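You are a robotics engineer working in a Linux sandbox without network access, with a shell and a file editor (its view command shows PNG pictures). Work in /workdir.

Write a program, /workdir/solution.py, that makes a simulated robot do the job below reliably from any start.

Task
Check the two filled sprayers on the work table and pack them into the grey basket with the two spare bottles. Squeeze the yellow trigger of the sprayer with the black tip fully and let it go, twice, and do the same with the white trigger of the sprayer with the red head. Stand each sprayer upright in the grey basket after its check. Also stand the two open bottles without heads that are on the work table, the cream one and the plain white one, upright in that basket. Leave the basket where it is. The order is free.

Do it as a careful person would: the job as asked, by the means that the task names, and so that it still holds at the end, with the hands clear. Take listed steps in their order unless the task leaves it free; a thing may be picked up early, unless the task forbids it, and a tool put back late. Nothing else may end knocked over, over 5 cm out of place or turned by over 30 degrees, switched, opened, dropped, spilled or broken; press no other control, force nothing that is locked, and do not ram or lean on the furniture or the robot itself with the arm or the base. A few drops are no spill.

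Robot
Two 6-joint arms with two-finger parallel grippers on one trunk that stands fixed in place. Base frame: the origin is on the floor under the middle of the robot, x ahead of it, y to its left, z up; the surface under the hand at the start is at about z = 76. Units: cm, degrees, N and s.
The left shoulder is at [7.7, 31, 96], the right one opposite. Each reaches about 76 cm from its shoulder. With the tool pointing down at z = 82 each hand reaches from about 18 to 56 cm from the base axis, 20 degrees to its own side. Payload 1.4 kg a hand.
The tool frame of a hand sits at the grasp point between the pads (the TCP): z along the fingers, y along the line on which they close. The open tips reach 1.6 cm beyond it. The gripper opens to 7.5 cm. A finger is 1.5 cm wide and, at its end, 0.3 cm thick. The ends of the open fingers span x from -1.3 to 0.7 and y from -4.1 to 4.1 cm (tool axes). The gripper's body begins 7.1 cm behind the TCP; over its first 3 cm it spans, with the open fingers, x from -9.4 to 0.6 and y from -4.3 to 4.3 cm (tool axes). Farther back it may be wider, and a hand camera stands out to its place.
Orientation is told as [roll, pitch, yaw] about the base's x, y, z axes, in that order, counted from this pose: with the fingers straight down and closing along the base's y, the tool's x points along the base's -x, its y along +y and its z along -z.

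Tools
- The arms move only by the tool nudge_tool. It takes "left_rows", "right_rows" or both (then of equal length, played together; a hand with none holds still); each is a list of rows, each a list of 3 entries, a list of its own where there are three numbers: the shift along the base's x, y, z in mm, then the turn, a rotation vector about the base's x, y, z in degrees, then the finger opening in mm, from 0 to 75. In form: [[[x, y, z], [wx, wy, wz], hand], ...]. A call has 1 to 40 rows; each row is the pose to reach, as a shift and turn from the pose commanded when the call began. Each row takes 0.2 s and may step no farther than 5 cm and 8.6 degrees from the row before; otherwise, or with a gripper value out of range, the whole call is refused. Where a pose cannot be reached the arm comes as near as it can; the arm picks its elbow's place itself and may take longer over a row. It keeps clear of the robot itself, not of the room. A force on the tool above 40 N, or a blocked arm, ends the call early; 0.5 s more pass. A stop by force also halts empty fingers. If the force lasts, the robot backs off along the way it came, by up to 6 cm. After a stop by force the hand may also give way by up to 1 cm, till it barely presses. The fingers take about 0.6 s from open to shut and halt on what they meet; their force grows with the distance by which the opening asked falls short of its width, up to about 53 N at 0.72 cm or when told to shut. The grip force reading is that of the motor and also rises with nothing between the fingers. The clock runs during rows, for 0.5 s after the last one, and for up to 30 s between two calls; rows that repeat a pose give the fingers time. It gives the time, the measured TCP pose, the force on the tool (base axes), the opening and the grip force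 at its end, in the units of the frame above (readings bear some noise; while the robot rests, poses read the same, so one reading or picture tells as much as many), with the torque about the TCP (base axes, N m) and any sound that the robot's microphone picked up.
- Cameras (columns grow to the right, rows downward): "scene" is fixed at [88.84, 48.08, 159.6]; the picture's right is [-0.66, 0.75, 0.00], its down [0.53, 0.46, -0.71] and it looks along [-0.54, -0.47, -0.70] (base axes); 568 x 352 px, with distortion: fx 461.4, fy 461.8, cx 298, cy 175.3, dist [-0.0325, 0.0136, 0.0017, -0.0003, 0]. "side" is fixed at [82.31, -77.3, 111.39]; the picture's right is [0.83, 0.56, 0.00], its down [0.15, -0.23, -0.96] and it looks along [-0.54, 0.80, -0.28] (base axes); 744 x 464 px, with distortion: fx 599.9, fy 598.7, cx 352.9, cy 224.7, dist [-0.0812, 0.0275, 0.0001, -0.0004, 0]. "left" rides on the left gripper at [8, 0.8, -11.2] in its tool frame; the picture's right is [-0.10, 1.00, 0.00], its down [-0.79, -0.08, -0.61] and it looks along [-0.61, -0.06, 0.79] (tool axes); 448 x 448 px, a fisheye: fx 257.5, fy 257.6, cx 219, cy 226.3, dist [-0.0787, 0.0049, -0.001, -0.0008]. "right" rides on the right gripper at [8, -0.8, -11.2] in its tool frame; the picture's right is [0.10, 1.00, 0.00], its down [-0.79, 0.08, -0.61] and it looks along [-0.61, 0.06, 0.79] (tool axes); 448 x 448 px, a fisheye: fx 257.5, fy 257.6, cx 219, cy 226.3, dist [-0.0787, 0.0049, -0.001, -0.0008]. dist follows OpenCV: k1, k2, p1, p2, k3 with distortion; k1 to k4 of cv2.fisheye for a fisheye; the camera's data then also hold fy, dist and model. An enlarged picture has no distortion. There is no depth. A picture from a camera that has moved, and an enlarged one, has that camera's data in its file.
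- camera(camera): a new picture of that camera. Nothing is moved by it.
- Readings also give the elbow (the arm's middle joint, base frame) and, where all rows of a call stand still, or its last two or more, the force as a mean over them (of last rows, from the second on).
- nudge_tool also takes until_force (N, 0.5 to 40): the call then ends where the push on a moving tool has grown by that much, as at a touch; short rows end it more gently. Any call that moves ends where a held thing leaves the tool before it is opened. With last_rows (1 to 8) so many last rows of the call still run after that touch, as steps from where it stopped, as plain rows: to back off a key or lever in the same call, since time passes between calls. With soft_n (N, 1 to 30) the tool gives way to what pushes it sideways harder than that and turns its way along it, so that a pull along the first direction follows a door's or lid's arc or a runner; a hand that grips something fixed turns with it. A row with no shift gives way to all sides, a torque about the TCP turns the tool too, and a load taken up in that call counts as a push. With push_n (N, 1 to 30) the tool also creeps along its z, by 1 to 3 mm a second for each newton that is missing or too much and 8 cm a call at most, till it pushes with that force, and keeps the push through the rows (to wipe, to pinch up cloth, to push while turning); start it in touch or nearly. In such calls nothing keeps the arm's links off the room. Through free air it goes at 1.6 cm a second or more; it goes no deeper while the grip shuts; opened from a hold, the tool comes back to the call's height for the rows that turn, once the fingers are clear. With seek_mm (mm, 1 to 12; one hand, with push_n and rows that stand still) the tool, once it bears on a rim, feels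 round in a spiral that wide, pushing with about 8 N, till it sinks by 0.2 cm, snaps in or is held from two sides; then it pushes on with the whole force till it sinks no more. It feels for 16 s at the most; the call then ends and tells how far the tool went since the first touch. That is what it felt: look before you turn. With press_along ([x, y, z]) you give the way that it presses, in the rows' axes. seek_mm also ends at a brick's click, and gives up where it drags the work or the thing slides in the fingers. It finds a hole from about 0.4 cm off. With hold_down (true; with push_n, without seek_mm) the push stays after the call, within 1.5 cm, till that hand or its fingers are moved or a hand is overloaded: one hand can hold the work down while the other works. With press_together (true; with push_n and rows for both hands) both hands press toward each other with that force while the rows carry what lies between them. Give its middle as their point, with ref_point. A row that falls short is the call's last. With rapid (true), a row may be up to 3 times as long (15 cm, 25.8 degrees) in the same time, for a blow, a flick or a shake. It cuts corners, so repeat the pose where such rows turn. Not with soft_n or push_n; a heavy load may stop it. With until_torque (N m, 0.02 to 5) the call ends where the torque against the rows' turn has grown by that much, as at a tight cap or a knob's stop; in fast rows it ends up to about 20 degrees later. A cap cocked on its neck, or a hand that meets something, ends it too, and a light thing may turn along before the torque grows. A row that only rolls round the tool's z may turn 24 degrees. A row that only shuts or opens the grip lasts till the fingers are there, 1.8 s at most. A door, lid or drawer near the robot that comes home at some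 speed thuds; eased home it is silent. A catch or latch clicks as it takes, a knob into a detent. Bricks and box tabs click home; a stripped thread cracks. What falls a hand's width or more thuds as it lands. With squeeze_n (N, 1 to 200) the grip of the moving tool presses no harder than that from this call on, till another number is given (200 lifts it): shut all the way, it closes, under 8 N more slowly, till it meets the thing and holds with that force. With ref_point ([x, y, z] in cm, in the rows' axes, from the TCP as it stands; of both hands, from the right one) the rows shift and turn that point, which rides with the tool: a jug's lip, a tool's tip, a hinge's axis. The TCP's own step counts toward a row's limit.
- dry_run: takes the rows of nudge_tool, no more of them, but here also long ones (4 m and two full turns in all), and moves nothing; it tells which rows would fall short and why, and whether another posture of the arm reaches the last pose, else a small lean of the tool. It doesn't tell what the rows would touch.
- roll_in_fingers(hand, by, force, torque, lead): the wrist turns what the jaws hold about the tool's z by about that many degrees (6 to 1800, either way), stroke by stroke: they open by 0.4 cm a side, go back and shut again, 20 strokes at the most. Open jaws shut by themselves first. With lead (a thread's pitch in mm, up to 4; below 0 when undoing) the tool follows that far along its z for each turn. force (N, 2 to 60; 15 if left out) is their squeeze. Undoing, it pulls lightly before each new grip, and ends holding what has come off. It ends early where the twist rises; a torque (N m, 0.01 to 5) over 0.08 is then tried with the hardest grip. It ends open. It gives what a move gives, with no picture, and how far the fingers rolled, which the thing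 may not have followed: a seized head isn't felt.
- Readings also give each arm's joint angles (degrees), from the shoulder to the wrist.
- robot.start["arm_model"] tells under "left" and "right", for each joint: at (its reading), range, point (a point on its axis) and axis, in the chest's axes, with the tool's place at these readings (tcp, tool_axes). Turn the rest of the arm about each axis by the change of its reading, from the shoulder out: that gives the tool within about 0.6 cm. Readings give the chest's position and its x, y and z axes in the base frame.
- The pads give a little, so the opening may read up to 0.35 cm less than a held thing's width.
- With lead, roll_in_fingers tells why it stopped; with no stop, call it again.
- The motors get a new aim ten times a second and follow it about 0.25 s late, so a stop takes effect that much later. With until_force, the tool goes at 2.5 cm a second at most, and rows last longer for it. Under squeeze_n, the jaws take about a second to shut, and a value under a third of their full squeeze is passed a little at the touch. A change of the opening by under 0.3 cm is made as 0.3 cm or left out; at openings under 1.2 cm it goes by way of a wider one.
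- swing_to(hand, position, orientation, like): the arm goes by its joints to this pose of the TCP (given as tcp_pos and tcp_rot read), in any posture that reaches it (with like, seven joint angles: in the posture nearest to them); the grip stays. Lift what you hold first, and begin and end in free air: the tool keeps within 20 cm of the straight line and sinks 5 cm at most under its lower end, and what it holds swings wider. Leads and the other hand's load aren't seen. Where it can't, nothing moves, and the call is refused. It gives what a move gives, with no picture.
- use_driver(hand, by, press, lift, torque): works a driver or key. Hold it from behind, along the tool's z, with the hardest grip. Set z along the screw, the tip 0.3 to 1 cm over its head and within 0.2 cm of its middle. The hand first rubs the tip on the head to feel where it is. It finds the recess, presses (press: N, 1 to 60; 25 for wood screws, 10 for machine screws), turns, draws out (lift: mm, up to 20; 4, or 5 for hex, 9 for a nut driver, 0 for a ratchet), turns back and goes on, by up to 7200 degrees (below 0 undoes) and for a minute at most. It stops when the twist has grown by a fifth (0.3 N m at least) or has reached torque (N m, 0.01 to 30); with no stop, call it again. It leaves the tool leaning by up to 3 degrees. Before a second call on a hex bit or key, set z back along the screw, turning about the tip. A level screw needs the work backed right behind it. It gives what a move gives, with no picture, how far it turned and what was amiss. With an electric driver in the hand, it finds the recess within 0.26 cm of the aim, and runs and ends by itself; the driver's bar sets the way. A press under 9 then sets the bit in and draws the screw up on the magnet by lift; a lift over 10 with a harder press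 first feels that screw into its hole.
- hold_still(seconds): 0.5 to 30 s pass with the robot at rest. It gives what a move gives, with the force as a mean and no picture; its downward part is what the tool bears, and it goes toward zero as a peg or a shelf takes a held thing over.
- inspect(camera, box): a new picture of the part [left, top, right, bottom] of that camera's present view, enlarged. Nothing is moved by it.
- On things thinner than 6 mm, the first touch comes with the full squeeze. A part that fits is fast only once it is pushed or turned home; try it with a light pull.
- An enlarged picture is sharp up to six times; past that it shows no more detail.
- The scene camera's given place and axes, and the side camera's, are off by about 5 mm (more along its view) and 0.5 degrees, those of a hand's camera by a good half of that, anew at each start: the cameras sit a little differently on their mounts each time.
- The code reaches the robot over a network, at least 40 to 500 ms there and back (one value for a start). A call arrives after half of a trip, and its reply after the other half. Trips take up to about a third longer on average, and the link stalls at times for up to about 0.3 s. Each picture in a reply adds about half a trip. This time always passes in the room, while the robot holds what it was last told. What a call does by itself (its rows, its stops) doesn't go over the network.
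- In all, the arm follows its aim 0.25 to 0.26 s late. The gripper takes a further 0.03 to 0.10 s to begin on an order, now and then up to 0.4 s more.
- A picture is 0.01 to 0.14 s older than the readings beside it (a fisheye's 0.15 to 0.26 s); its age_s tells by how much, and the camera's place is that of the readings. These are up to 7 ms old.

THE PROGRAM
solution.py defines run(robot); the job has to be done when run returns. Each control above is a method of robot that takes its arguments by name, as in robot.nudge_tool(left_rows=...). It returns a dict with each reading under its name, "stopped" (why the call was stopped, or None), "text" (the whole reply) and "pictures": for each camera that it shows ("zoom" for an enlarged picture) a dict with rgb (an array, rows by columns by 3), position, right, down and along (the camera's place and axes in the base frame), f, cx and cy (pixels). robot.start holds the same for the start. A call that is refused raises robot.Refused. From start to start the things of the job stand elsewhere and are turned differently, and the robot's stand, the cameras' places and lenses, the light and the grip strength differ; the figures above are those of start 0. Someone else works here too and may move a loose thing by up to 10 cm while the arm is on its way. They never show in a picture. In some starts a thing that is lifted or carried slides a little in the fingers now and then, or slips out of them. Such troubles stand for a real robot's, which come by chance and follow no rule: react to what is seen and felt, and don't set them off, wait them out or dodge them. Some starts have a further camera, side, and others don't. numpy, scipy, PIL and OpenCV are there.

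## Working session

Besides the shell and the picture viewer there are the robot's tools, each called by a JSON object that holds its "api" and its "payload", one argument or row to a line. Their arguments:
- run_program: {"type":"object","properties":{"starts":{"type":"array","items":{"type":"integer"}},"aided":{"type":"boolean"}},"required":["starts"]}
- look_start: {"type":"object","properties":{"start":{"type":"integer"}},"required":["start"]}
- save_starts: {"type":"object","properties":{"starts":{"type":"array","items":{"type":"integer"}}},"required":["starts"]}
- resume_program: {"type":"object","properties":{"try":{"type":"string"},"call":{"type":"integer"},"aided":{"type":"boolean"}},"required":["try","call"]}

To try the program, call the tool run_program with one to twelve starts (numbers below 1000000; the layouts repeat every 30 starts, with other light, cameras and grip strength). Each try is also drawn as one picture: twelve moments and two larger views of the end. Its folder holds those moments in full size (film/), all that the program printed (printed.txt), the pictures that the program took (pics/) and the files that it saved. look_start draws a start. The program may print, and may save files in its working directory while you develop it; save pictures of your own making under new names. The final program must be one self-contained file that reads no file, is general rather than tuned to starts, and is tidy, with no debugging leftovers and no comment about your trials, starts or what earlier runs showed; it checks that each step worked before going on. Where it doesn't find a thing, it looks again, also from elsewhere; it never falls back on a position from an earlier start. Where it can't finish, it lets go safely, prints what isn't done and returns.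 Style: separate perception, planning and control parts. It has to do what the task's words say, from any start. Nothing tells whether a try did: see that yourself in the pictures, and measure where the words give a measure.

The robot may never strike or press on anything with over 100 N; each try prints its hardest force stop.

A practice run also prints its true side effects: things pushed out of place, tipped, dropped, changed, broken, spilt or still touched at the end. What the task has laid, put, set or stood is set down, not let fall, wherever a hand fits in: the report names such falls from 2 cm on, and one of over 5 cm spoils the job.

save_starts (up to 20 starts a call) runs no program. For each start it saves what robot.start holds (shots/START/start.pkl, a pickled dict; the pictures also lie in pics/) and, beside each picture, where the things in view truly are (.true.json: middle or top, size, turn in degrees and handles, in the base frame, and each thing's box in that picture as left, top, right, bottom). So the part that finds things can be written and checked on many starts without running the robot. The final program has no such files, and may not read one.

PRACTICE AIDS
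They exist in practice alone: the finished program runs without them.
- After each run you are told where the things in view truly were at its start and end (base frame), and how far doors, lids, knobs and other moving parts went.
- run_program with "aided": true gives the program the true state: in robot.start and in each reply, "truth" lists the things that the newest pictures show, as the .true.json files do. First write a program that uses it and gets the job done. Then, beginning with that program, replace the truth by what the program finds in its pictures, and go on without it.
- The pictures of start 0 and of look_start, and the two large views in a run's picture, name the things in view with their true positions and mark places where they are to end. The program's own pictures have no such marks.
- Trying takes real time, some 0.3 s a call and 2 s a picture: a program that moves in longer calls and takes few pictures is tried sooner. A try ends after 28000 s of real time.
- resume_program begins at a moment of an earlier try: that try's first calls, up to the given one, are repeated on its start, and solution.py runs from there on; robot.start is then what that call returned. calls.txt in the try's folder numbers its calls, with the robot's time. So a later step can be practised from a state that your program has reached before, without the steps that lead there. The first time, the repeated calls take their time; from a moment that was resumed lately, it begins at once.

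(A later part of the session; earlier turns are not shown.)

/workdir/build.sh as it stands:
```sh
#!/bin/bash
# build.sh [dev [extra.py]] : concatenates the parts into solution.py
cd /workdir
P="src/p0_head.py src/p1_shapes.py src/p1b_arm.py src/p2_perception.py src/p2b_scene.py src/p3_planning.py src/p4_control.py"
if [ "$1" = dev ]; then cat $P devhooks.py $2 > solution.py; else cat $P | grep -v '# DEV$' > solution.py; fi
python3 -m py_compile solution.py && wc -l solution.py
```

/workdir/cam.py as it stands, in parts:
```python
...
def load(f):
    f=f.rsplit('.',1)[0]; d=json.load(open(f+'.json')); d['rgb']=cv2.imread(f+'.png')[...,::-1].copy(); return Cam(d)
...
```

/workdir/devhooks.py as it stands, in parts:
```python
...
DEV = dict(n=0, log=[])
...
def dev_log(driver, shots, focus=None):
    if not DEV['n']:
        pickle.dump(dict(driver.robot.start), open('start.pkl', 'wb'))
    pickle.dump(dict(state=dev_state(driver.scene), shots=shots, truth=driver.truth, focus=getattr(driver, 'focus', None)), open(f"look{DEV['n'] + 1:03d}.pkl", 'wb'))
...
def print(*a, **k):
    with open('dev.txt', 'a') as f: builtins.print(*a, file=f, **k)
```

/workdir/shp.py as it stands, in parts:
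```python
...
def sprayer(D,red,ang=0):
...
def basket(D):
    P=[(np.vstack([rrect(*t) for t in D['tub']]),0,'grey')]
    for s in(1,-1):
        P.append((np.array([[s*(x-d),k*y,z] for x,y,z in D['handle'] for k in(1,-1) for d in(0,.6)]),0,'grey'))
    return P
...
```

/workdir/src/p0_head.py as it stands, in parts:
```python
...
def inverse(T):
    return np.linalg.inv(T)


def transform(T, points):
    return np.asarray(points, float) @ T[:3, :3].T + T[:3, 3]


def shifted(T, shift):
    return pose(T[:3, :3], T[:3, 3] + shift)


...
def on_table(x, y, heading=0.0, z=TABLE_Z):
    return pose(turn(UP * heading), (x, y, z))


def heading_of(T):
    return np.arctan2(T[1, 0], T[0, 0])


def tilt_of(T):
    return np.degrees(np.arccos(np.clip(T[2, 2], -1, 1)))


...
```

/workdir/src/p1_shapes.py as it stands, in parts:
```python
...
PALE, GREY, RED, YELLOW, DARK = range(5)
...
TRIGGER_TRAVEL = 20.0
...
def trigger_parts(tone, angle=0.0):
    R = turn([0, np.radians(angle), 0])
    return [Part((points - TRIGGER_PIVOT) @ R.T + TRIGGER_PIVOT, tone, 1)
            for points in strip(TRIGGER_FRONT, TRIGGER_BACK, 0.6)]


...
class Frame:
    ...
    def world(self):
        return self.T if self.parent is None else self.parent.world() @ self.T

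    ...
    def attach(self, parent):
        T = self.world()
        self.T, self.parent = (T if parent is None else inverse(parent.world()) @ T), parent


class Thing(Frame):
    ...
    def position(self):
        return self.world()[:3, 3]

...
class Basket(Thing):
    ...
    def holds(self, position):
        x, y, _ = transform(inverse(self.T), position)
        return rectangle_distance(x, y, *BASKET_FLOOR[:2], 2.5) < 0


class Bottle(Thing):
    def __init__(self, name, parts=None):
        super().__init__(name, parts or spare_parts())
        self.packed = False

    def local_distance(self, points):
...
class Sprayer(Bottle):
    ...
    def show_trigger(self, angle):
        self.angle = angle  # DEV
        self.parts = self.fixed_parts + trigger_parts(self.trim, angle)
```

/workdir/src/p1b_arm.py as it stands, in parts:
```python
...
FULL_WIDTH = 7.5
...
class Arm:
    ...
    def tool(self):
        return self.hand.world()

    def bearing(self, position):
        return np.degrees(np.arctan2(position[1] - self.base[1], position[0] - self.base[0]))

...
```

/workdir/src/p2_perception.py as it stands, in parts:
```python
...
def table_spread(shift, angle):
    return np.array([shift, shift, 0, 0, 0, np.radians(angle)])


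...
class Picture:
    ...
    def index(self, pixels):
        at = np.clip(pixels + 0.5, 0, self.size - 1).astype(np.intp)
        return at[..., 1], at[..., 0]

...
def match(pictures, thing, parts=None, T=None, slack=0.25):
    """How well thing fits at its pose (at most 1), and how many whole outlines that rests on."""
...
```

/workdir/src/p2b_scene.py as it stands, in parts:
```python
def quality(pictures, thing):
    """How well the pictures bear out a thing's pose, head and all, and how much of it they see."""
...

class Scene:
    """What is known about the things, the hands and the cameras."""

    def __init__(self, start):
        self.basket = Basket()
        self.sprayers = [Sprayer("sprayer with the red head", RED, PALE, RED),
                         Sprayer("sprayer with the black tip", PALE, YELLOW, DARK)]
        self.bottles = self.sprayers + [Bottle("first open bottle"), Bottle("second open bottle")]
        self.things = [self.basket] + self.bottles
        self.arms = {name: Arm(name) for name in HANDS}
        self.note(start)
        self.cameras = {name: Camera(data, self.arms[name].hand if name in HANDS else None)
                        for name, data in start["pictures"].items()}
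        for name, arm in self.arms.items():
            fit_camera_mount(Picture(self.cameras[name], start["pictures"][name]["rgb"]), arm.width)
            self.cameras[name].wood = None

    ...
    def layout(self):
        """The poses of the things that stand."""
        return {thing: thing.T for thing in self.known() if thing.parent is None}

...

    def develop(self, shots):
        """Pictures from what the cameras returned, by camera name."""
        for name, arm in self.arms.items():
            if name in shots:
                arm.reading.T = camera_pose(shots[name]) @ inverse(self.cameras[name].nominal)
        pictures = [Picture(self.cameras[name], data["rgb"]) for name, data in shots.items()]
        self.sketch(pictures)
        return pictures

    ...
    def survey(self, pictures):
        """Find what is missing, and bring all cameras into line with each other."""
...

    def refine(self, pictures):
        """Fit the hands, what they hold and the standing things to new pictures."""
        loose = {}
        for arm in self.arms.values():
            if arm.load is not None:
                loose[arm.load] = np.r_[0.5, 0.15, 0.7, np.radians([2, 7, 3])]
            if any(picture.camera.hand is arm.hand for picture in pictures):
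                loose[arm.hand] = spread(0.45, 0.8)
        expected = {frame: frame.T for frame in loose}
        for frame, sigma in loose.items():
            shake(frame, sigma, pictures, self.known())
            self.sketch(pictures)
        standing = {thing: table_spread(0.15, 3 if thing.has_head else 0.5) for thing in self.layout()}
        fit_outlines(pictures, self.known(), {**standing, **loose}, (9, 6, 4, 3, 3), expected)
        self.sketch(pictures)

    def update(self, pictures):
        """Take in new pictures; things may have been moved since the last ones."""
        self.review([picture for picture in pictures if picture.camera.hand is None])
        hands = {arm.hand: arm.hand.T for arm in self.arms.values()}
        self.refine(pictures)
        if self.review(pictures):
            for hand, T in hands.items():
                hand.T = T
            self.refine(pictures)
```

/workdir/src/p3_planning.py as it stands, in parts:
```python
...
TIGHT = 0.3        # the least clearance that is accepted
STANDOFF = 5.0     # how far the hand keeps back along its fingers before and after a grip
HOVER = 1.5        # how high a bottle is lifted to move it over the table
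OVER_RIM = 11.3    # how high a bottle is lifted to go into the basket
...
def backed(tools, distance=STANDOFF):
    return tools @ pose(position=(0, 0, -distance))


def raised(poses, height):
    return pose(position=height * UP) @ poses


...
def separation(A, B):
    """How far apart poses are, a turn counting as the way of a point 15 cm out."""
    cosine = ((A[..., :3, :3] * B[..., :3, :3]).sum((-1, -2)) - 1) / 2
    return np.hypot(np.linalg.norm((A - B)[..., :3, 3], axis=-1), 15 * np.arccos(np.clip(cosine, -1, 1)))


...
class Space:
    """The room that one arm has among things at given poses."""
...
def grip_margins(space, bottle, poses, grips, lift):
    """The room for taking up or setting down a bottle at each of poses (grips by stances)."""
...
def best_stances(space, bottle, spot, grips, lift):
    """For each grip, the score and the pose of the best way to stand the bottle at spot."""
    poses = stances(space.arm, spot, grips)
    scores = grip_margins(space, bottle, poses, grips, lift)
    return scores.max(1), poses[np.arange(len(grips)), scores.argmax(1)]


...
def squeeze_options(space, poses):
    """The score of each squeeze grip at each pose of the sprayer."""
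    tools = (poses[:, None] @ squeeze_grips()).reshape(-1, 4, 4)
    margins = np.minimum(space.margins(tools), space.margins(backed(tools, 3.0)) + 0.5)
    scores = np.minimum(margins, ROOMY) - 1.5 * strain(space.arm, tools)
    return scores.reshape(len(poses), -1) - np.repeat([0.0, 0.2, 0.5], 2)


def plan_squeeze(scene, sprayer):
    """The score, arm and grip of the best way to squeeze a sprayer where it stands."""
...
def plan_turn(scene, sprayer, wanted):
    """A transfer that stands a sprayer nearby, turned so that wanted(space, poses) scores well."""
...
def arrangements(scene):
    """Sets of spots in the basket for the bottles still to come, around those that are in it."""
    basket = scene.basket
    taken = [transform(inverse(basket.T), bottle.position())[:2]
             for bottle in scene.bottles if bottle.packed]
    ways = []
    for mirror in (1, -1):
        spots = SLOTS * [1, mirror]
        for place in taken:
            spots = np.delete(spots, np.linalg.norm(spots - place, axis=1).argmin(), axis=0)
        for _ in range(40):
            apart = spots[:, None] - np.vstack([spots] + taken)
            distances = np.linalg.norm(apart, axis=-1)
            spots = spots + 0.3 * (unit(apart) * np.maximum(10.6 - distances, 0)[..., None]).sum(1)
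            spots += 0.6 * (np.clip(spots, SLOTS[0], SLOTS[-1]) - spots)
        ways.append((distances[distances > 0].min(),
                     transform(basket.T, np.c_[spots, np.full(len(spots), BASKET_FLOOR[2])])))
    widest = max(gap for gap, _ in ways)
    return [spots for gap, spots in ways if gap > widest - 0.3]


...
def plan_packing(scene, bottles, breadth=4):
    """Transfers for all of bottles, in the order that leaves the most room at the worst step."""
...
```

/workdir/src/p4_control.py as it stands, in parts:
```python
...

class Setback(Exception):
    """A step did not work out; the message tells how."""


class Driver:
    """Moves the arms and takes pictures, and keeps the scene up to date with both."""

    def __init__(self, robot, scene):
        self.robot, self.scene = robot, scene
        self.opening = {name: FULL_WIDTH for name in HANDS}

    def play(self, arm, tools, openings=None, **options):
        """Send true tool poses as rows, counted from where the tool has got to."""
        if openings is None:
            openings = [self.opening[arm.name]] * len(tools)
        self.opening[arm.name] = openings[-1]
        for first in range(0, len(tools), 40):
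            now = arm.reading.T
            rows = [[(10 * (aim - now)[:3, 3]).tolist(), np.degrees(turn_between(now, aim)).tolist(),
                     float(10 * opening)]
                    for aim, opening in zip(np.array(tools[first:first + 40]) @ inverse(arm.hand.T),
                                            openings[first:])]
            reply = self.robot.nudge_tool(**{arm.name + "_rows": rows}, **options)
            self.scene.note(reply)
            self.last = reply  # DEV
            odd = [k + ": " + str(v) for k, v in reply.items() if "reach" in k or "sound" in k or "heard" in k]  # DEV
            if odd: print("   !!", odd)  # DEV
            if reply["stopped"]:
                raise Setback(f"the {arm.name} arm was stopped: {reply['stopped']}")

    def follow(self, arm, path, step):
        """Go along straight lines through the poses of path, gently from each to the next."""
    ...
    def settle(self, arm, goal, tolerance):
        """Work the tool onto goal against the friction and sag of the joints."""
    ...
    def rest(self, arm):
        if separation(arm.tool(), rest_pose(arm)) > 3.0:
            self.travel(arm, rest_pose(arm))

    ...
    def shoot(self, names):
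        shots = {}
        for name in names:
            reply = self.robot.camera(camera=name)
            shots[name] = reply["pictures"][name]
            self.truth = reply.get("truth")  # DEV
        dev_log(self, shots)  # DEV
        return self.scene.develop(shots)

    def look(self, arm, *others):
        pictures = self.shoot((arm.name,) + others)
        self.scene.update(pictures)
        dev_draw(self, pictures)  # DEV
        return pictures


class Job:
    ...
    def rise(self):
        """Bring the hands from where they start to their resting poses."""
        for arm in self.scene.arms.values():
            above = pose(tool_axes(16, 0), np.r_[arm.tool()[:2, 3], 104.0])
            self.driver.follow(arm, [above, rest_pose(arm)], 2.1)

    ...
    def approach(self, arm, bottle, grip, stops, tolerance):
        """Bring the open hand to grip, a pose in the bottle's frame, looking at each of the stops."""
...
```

View /workdir/v/a.png

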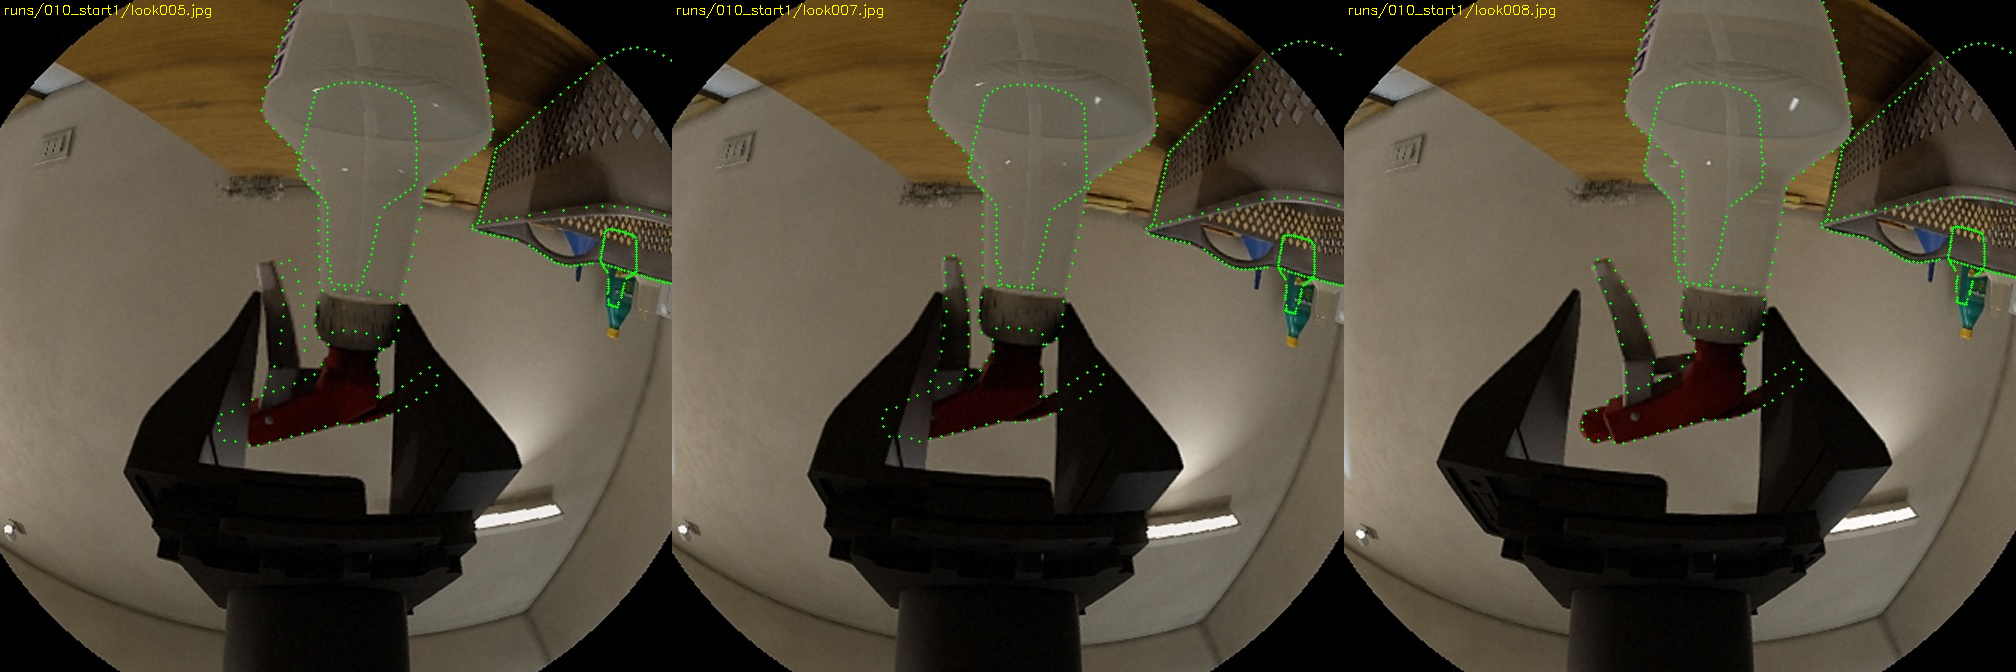

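```bash
cd /workdir && python3 - <<'E'
s=open('src/p2b_scene.py').read()
s=s.replace('Sprayer("sprayer with the red head", RED, PALE, RED)','Sprayer("sprayer with the red head", RED, GREY, RED)').replace('black tip", PALE, YELLOW','black tip", GREY, YELLOW')
s=s.replace('''class Scene:''','''def trigger_angle(picture, sprayer):
    angles = np.arange(-4, TRIGGER_TRAVEL + 5, 2)
    fits = [match([picture], sprayer, trigger_parts(sprayer.trim, angle), slack=0.15) for angle in angles]
    return angles[np.argmax([fit * seen for fit, seen in fits])]


class Scene:''')
s=s.replace('''    def develop(self, shots):''','''    def packed(self):
        return [bottle for bottle in self.bottles if self.basket.found and bottle in self.layout()
                and self.basket.holds(bottle.position())]

    def take(self, arm):
        ''' + '"""' + '''PLACEHOLDER''' + '"""' + '''

    def develop(self, shots):''')
i=s.index("    def take("); j=s.index("    def develop(")
s=s[:i]+s[j:]
s=s.replace('''        standing = {thing: table_spread(0.15, 3 if thing.has_head else 0.5) for thing in self.layout()}
''','''        standing = {thing: table_spread(0.7 if thing is touched else 0.15, 3 if thing.has_head else 0.5)
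                    for thing in self.layout()}
''')
s=s.replace("def refine(self, pictures):","def refine(self, pictures, touched):").replace("def update(self, pictures):","def update(self, pictures, touched=None):").replace("self.refine(pictures)","self.refine(pictures, touched)")
open('src/p2b_scene.py','w').write(s)

s=open('src/p1_shapes.py').read()
s=s.replace("        self.packed = False\n","")
open('src/p1_shapes.py','w').write(s)

s=open('src/p1b_arm.py').read()
s=s.replace('''    def bearing(''','''    def take(self, bottle):
        bottle.pivot = transform(inverse(bottle.T), self.tool()[:3, 3])
        bottle.attach(self.hand)
        self.load = bottle

    def leave(self, height):
        """Note that the load now stands upright on a surface at that height."""
        bottle, self.load = self.load, None
        T = bottle.world()
        bottle.T = on_table(*T[:2, 3], heading_of(T), height)
        bottle.parent, bottle.pivot = None, np.zeros(3)

    def bearing(''')
open('src/p1b_arm.py','w').write(s)

s=open('src/p3_planning.py').read()
s=s.replace('''    taken = [transform(inverse(basket.T), bottle.position())[:2]
             for bottle in scene.bottles if bottle.packed]''','''    taken = [transform(inverse(basket.T), bottle.position())[:2] for bottle in scene.packed()]''')
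s+='''

def plan_place(scene, arm, planned):
    """The pose in the basket for the arm's load as it now hangs, near the planned one if it can be."""
    space = Space(scene, arm, scene.layout())
    options = []
    for spot in np.vstack(arrangements(scene)):
        scores, targets = best_stances(space, arm.load, spot, inverse(arm.load.T)[None], OVER_RIM)
        if scores[0] > 0:
            options.append((scores[0] - np.linalg.norm(spot - planned[:3, 3]), targets[0]))
    return max(options, key=lambda option: option[0])[1] if options else None
'''
open('src/p3_planning.py','w').write(s)

s=open('src/p4_control.py').read()
s=s.replace('''class Driver:''','''class Slip(Setback):
    """What the fingers held gave way."""


class Driver:''')
s=s.replace('''                raise Setback(f"the {arm.name} arm was stopped: {reply['stopped']}")''','''                kind = Slip if "left the tool" in reply["stopped"] else Setback
                raise kind(f"the {arm.name} arm {reply['stopped']}")''')
s=s.replace('''    def look(self, arm, *others):
        pictures = self.shoot((arm.name,) + others)
        self.scene.update(pictures)''','''    def look(self, arm, *others, touched=None):
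        pictures = self.shoot((arm.name,) + others)
        self.scene.update(pictures, touched)''')
s=s.replace("        dev_log(self, shots)  # DEV","        dev_log(self, shots)  # DEV")
s+='''
    def back_off(self, arm, distance=STANDOFF):
        self.driver.follow(arm, [backed(arm.tool(), distance)], 1.0)

    def stroke(self, arm, sprayer, entry, openings, force):
        """Move the fingers while the hand keeps the one behind the collar where it is."""
        travel = np.clip((6.3 - np.r_[openings[1:], openings[-1]]) / 2, 0, 0.8)
        try:
            self.driver.play(arm, [shifted(entry, -way * sprayer.T[:3, 0]) for way in travel],
                             openings, squeeze_n=force)
        except Slip:
            self.driver.grip(arm, openings[-1], force)

    def squeeze(self, arm, sprayer):
        """One full squeeze of the trigger, and its release."""
        driver, entry = self.driver, arm.tool()
        self.stroke(arm, sprayer, entry, [6.8, 6.4, 6.0, 5.6, 5.2, 4.8, 4.4, 4.0, 3.6, 3.6, 3.6], 35)
        if arm.width > SQUEEZED_WIDTH[1]:
            driver.grip(arm, 3.6)
        sprayer.show_trigger(TRIGGER_TRAVEL)
        angle = trigger_angle(driver.look(arm, touched=sprayer)[0], sprayer)
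        sprayer.show_trigger(0)
        print("   squeezed", arm.width, angle)  # DEV
        full = (SQUEEZED_WIDTH[0] < arm.width < SQUEEZED_WIDTH[1]
                or angle >= TRIGGER_TRAVEL and abs(arm.width - np.mean(SQUEEZED_WIDTH)) < 0.4)
        sprayer.squeezes += full
        self.stroke(arm, sprayer, entry, [4.4, 4.8, 5.2, 5.6, 6.0, 6.4, 6.8, 7.2, 7.5, 7.5], 35)
        angle = trigger_angle(driver.look(arm, touched=sprayer)[0], sprayer)
        print("   released", arm.width, angle)  # DEV
        if not full:
            raise Setback(f"the trigger of the {sprayer.name} did not go all the way in")
        if angle > 4:
            raise Setback(f"the trigger of the {sprayer.name} has not come back")

    def check(self, sprayer):
        """Squeeze the trigger twice, or else turn the sprayer so that a hand can get at it."""
        score, arm, grip = plan_squeeze(self.scene, sprayer)
        if score < 1.0:
            move = plan_turn(self.scene, sprayer, lambda space, at: squeeze_options(space, at).max(1))
            if move is not None and move.score > max(score, 0) + TIGHT:
                return self.turn(move)
        if score < 0:
            raise Setback(f"there is no room to squeeze the {sprayer.name}")
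        print("CHECK", sprayer.name, arm.name, round(score, 1))  # DEV
        self.approach(arm, sprayer, grip, (4.0, 1.8), 0.15)
        while sprayer.squeezes < SQUEEZES:
            self.driver.settle(arm, sprayer.T @ grip, 0.25)
            self.squeeze(arm, sprayer)
        self.driver.settle(arm, sprayer.T @ grip, 0.3)
        self.back_off(arm, 3.5)

    def pick(self, move):
        arm, bottle, driver = move.arm, move.bottle, self.driver
        print("PICK", bottle.name, arm.name, round(move.score, 1), "pitch", round(tilt_of(move.grip)), np.round(move.grip[:3, 3], 1))  # DEV
        bottle.T = move.start
        self.approach(arm, bottle, move.grip, (STANDOFF,), 0.3)
        driver.grip(arm, 0.0, 45 if bottle.has_head else 20)
        print("   gripped", arm.width, driver.last[arm.name + "_finger_force"])  # DEV
        if not 1.0 < arm.width < 4.3:
            raise Setback(f"the fingers did not close on the {bottle.name}")
        self.origin = bottle.T
        arm.take(bottle)
        driver.follow(arm, [raised(arm.tool(), HOVER + 0.5)], 0.6)
        self.look_at_load(arm)

    def look_at_load(self, arm, *others):
        pictures = self.driver.look(arm, *others)
        print("   load", arm.width, np.round(inverse(arm.load.T)[:3, 3], 2), round(tilt_of(arm.load.T)), "z", round(arm.load.position()[2], 2), "q", np.round(quality(pictures[:1], arm.load), 2))  # DEV
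        if arm.width < 0.8:
            raise Slip(f"the {arm.load.name} is no longer in the hand")

    def set_down(self, arm, target):
        """Lower the load onto target, let go of it and see that it stands."""
        driver, bottle = self.driver, arm.load

        def tool_for(height):
            return raised(target, height) @ inverse(bottle.T)

        driver.follow(arm, [tool_for(1.0)], 1.2)
        driver.settle(arm, tool_for(1.0), 0.3)
        for _ in range(3):
            driver.follow(arm, [tool_for(-0.4)], 0.5)
            self.look_at_load(arm)
            if bottle.position()[2] < target[2, 3] + 0.4:
                break
        driver.play(arm, [arm.tool()] * 6, np.linspace(arm.width + 0.3, FULL_WIDTH, 6))
        arm.leave(target[2, 3])
        self.back_off(arm)
        pictures = driver.look(arm, "scene", touched=bottle)
        if not bottle.found or quality(pictures, bottle)[0] < 0.25:
            raise Setback(f"the {bottle.name} does not stand where it was set down")

    def turn(self, move):
        """Stand a sprayer down again close by, facing another way."""
        self.pick(move)
        arm = move.arm
        self.driver.travel(arm, raised(move.target, HOVER) @ inverse(arm.load.T))
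        self.look_at_load(arm)
        self.set_down(arm, move.target)

    def pack(self, move):
        arm, scene = move.arm, self.scene
        self.pick(move)
        target = move.target
        for _ in range(4):
            target = plan_place(scene, arm, target)
            if target is None:
                raise Setback(f"the {move.bottle.name} cannot be brought into the basket")
            above = raised(target, OVER_RIM) @ inverse(arm.load.T)
            if separation(arm.tool(), above) < 2.5:
                break
            self.driver.travel(arm, above)
            self.look_at_load(arm, "scene")
        print("PLACE", np.round(transform(inverse(scene.basket.T), target[:3, 3]), 1))  # DEV
        self.driver.settle(arm, above, 0.3)
        self.set_down(arm, target)

    def step(self):
        """Do the next thing that is due. False if there is none."""
        scene = self.scene
        waiting = [bottle for bottle in scene.bottles if bottle.found and bottle not in scene.packed()]
        if not waiting or not scene.basket.found:
            return False
        plan = plan_packing(scene, waiting)
        if not plan:
            raise Setback("nothing more can be reached")
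        move = plan[0]
        if move.bottle.has_head and move.bottle.squeezes < SQUEEZES:
            self.check(move.bottle)
        elif move.start is None:
            self.turn(plan_turn(scene, move.bottle, lambda space, at: grip_margins(
                space, move.bottle, at[None], move.grip[None], HOVER)[0]))
        else:
            self.pack(move)
        return True


def run(robot):
    job = Job(robot)
    job.rise()
    job.survey()
    for _ in range(12):
        if not job.step():
            break
    for arm in job.scene.arms.values():
        job.driver.rest(arm)
    job.survey()
'''
s=s.replace("class Setback(","SQUEEZES = 2\nSQUEEZED_WIDTH = (4.5, 4.9)   # across the collar and a trigger that is fully in\n\n\nclass Setback(")
open('src/p4_control.py','w').write(s)
E
./build.sh dev
```

```text
1652 solution.py
```

{"api": "run_program", "payload": {
  "starts": [1],
  "aided": true
}}

```text
start 1: the program crashed; ended at 156 s after 70 calls; force stops 0; side effects: bottle/cap is still touched; picture: runs/011_start1/film.png
truly, at the start (base frame, cm): black-tipped spray head trigger middle [37.0, 35.5, 92.4], turned to -0.0 degrees (shut 0.0, open 20.0); spray bottle middle [37.0, 32.0, 83.7], turned -90.0 degrees; grey basket top [42.0, 0.5, 76.3], turned -168.0 degrees; red spray head trigger middle [37.0, -25.5, 92.4], turned to -0.0 degrees (shut 0.0, open 20.0); spray bottle middle [37.0, -22.0, 83.7], turned 90.0 degrees; spray bottle middle [52.0, -21.0, 83.7], turned -90.0 degrees; spray bottle middle [66.8, 34.4, 83.7], turned 173.0 degrees; black-tipped spray head nozzle middle [37.0, 36.9, 96.3], turned to 90.0 degrees (shut 0.0, open 90.0); red spray head middle [37.0, -22.4, 86.8], turned 90.0 degrees; black-tipped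 spray head middle [37.0, 32.4, 86.8], turned -90.0 degrees; red spray head nozzle middle [37.0, -26.9, 96.3], turned to 90.0 degrees (shut 0.0, open 90.0); basket middle [42.0, 0.5, 81.3], turned -168.0 degrees; sponge middle [60.0, 65.0, 77.6]
truly, at the end (base frame, cm): black-tipped spray head trigger middle [37.0, 35.5, 92.4], turned to -0.0 degrees (shut 0.0, open 20.0); spray bottle middle [37.0, 32.0, 83.7], turned -90.0 degrees; grey basket top [42.0, 0.5, 76.3], turned -168.0 degrees; red spray head trigger middle [36.4, -24.1, 92.5], turned to -0.0 degrees (shut 0.0, open 20.0); spray bottle middle [36.3, -20.2, 84.1], turned 87.0 degrees; spray bottle middle [52.0, -21.0, 83.7], turned -90.0 degrees; spray bottle middle [51.9, -2.5, 84.0], turned 134.0 degrees; red spray head middle [36.4, -20.8, 87.1], turned 87.0 degrees; red spray head nozzle middle [36.5, -25.7, 96.4], turned to 90.0 degrees (shut 0.0, open 90.0); basket middle [42.0, 0.5, 81.3], turned -168.0 degrees
truly, parts that move: black-tipped spray head trigger turns from 0 (shut) to 20 (open) degrees: -0 at the start, -0 to -0 on the way, -0 at the end; red spray head trigger turns from 0 (shut) to 20 (open) degrees: -0 at the start, -0 to 20 on the way, -0 at the end; black-tipped spray head nozzle turns from 0 (shut) to 90 (open) degrees: 90 at the start, 90 to 90 on the way, 90 at the end; red spray head nozzle turns from 0 (shut) to 90 (open) degrees: 90 at the start, 90 to 90 on the way, 90 at the end
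Traceback (most recent call last):
  File "solution.py", line 1608, in run
    if not job.step():
           ~~~~~~~~^^
  File "solution.py", line 1599, in step
    self.pack(move)
    ~~~~~~~~~^^^^^^
  File "solution.py", line 1577, in pack
    self.driver.travel(arm, above)
    ~~~~~~~~~~~~~~~~~~^^^^^^^^^^^^
  File "solution.py", line 1404, in travel
    raise Setback(f"there is no clear way for the {arm.name} arm")
<run_path>.Setback: there is no clear way for the left arm
```

```bash
cd /workdir; cut -c1-170 runs/011_start1/dev.txt | grep -v "^ [-0-9]" | sed 's/bla-trig -\?0.0//; s/red-trig -\?0.0//; s/, /,/g' | tail -n +6
```

```text
  look001   y basket[0.0,-0.2,0.0] red head[0.1,-0.1,0.0] lack tip[-0.1,-0.4,0.0] n bottle[-0.2,-0.3,0.0] n bottle[0.0,-0.1,0.0]
PICK first open bottle left 1.8 pitch 135 [ 0.   0.  12.8]
  look002   y basket[0.0,-0.2,0.0] red head[0.1,-0.1,0.0] lack tip[-0.1,-0.4,0.0] n bottle[-0.2,-0.3,0.0] n bottle[0.0,-0.1,0.0]
   settle 5.74 0.58r 0.18
  look003   red head[0.1,-0.1,0.0] lack tip[-0.1,-0.4,0.0] n bottle[-0.2,-0.3,0.0] n bottle[0.0,-0.1,0.0]
   gripped 3.38 16.1
  look004   red head[0.1,-0.1,0.0] lack tip[-0.1,-0.4,0.0] n bottle[-0.0,-0.3,-0.1] tilt 2/1 n bottle[0.0,-0.1,0.0]
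   load 3.38 [-0.11  0.03 12.91] 134 z 76.7 q [0.85 1.  ]
  look005   y basket[0.0,-0.2,0.0] red head[0.1,-0.1,0.0] lack tip[-0.1,-0.4,0.0] n bottle[0.1,-0.4,0.0] tilt 1/1 n bottle[0.0,-0.1,-0
   load 3.38 [-0.03  0.02 12.9 ] 135 z 87.92 q [0.71 1.  ]
PLACE [ 8.9 -4.7  0.3]
   settle 0.93 0.17
   settle 0.48 0.07
  look006   y basket[0.0,-0.2,0.0] red head[0.1,-0.1,0.0] lack tip[-0.1,-0.4,0.0] n bottle[0.0,-0.4,-0.2] tilt 1/1 n bottle[0.0,-0.1,-
   load 3.38 [1.000e-02 1.000e-02 1.292e+01] 134 z 76.23 q [0.68 1.  ]
  look007   y basket[0.0,-0.2,0.0] red head[0.1,-0.1,0.0] lack tip[-0.0,-0.4,0.0] n bottle[-0.0,-0.2,0.0] n bottle[0.0,-0.1,-0.0]
CHECK sprayer with the red head right 1.7
  look008   y basket[0.0,-0.2,0.0] red head[0.1,-0.1,0.0] lack tip[-0.0,-0.4,0.0] n bottle[-0.0,-0.2,0.0] n bottle[0.0,-0.1,-0.0]
   settle 2.35r 0.31 0.43 0.12
  look009   y basket[0.0,-0.2,0.0] red head[0.1,-0.1,0.0] lack tip[-0.0,-0.4,0.0] n bottle[-0.0,-0.2,-0.0] n bottle[0.0,-0.2,-0.0]
   settle 1.83 0.29r 0.44 0.31 0.11
  look010   y basket[-0.0,-0.1,0.0] red head[0.1,-0.1,-0.0] lack tip[-0.0,-0.4,0.0] n bottle[-0.0,-0.2,-0.0] n bottle[0.0,-0.2,-0.0]
   settle 0.16r 0.48 0.06
   !! ['heard: click']
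  look011  red-trig 20.0 y basket[0.0,-0.0,0.0] red head[0.1,-0.3,-0.1] lack tip[-0.0,-0.4,0.0] n bottle[-0.0,-0.2,-0.0] n bottle[0.0,-0.2,-0.0]
   squeezed 4.75 20.0
  look012   y basket[0.0,-0.0,-0.0] red head[-0.0,-0.6,-0.0] lack tip[-0.0,-0.4,0.0] n bottle[-0.0,-0.2,-0.0] n bottle[0.0,-0.2,-0.0]
   released 7.49 0.0
   settle 0.17r 0.10
   !! ['heard: click']
  look013  red-trig 20.0 y basket[0.0,-0.1,-0.0] red head[0.1,-0.4,-0.1] tilt 0/1 lack tip[-0.0,-0.4,0.0] n bottle[-0.0,-0.1,-0.0] n bottle[0.0,-0.2
   squeezed 4.75 20.0
  look014   y basket[0.0,-0.0,-0.0] red head[0.2,-0.4,-0.0] lack tip[-0.0,-0.4,0.0] n bottle[-0.1,-0.1,-0.0] n bottle[0.0,-0.3,-0.0]
   released 7.49 0.0
   settle 0.35 0.16r 0.19
PICK sprayer with the red head left 1.6 pitch 130 [ 0.8  0.  18.4]
  look015   y basket[0.0,-0.2,-0.0] red head[0.1,-0.1,-0.0] lack tip[-0.0,-0.4,0.0] n bottle[-0.0,-0.2,-0.0] n bottle[0.0,-0.1,-0.0]
   settle 5.35r 0.35 0.45 0.93 0.06
  look016   y basket[0.0,-0.2,-0.0] red head[0.1,-0.2,-0.0] lack tip[-0.0,-0.4,0.0] n bottle[-0.0,-0.2,-0.0] n bottle[0.1,-0.1,-0.0]
   gripped 1.86 43.5
  look017   y basket[0.0,-0.2,-0.0] red head[0.1,-0.3,-0.1] tilt 4/4 lack tip[-0.0,-0.4,0.0] n bottle[-0.0,-0.2,-0.0] n bottle[0.1,-0.1
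   load 1.86 [ 0.55  0.04 18.07] 130 z 76.33 q [0.75 0.69]
```

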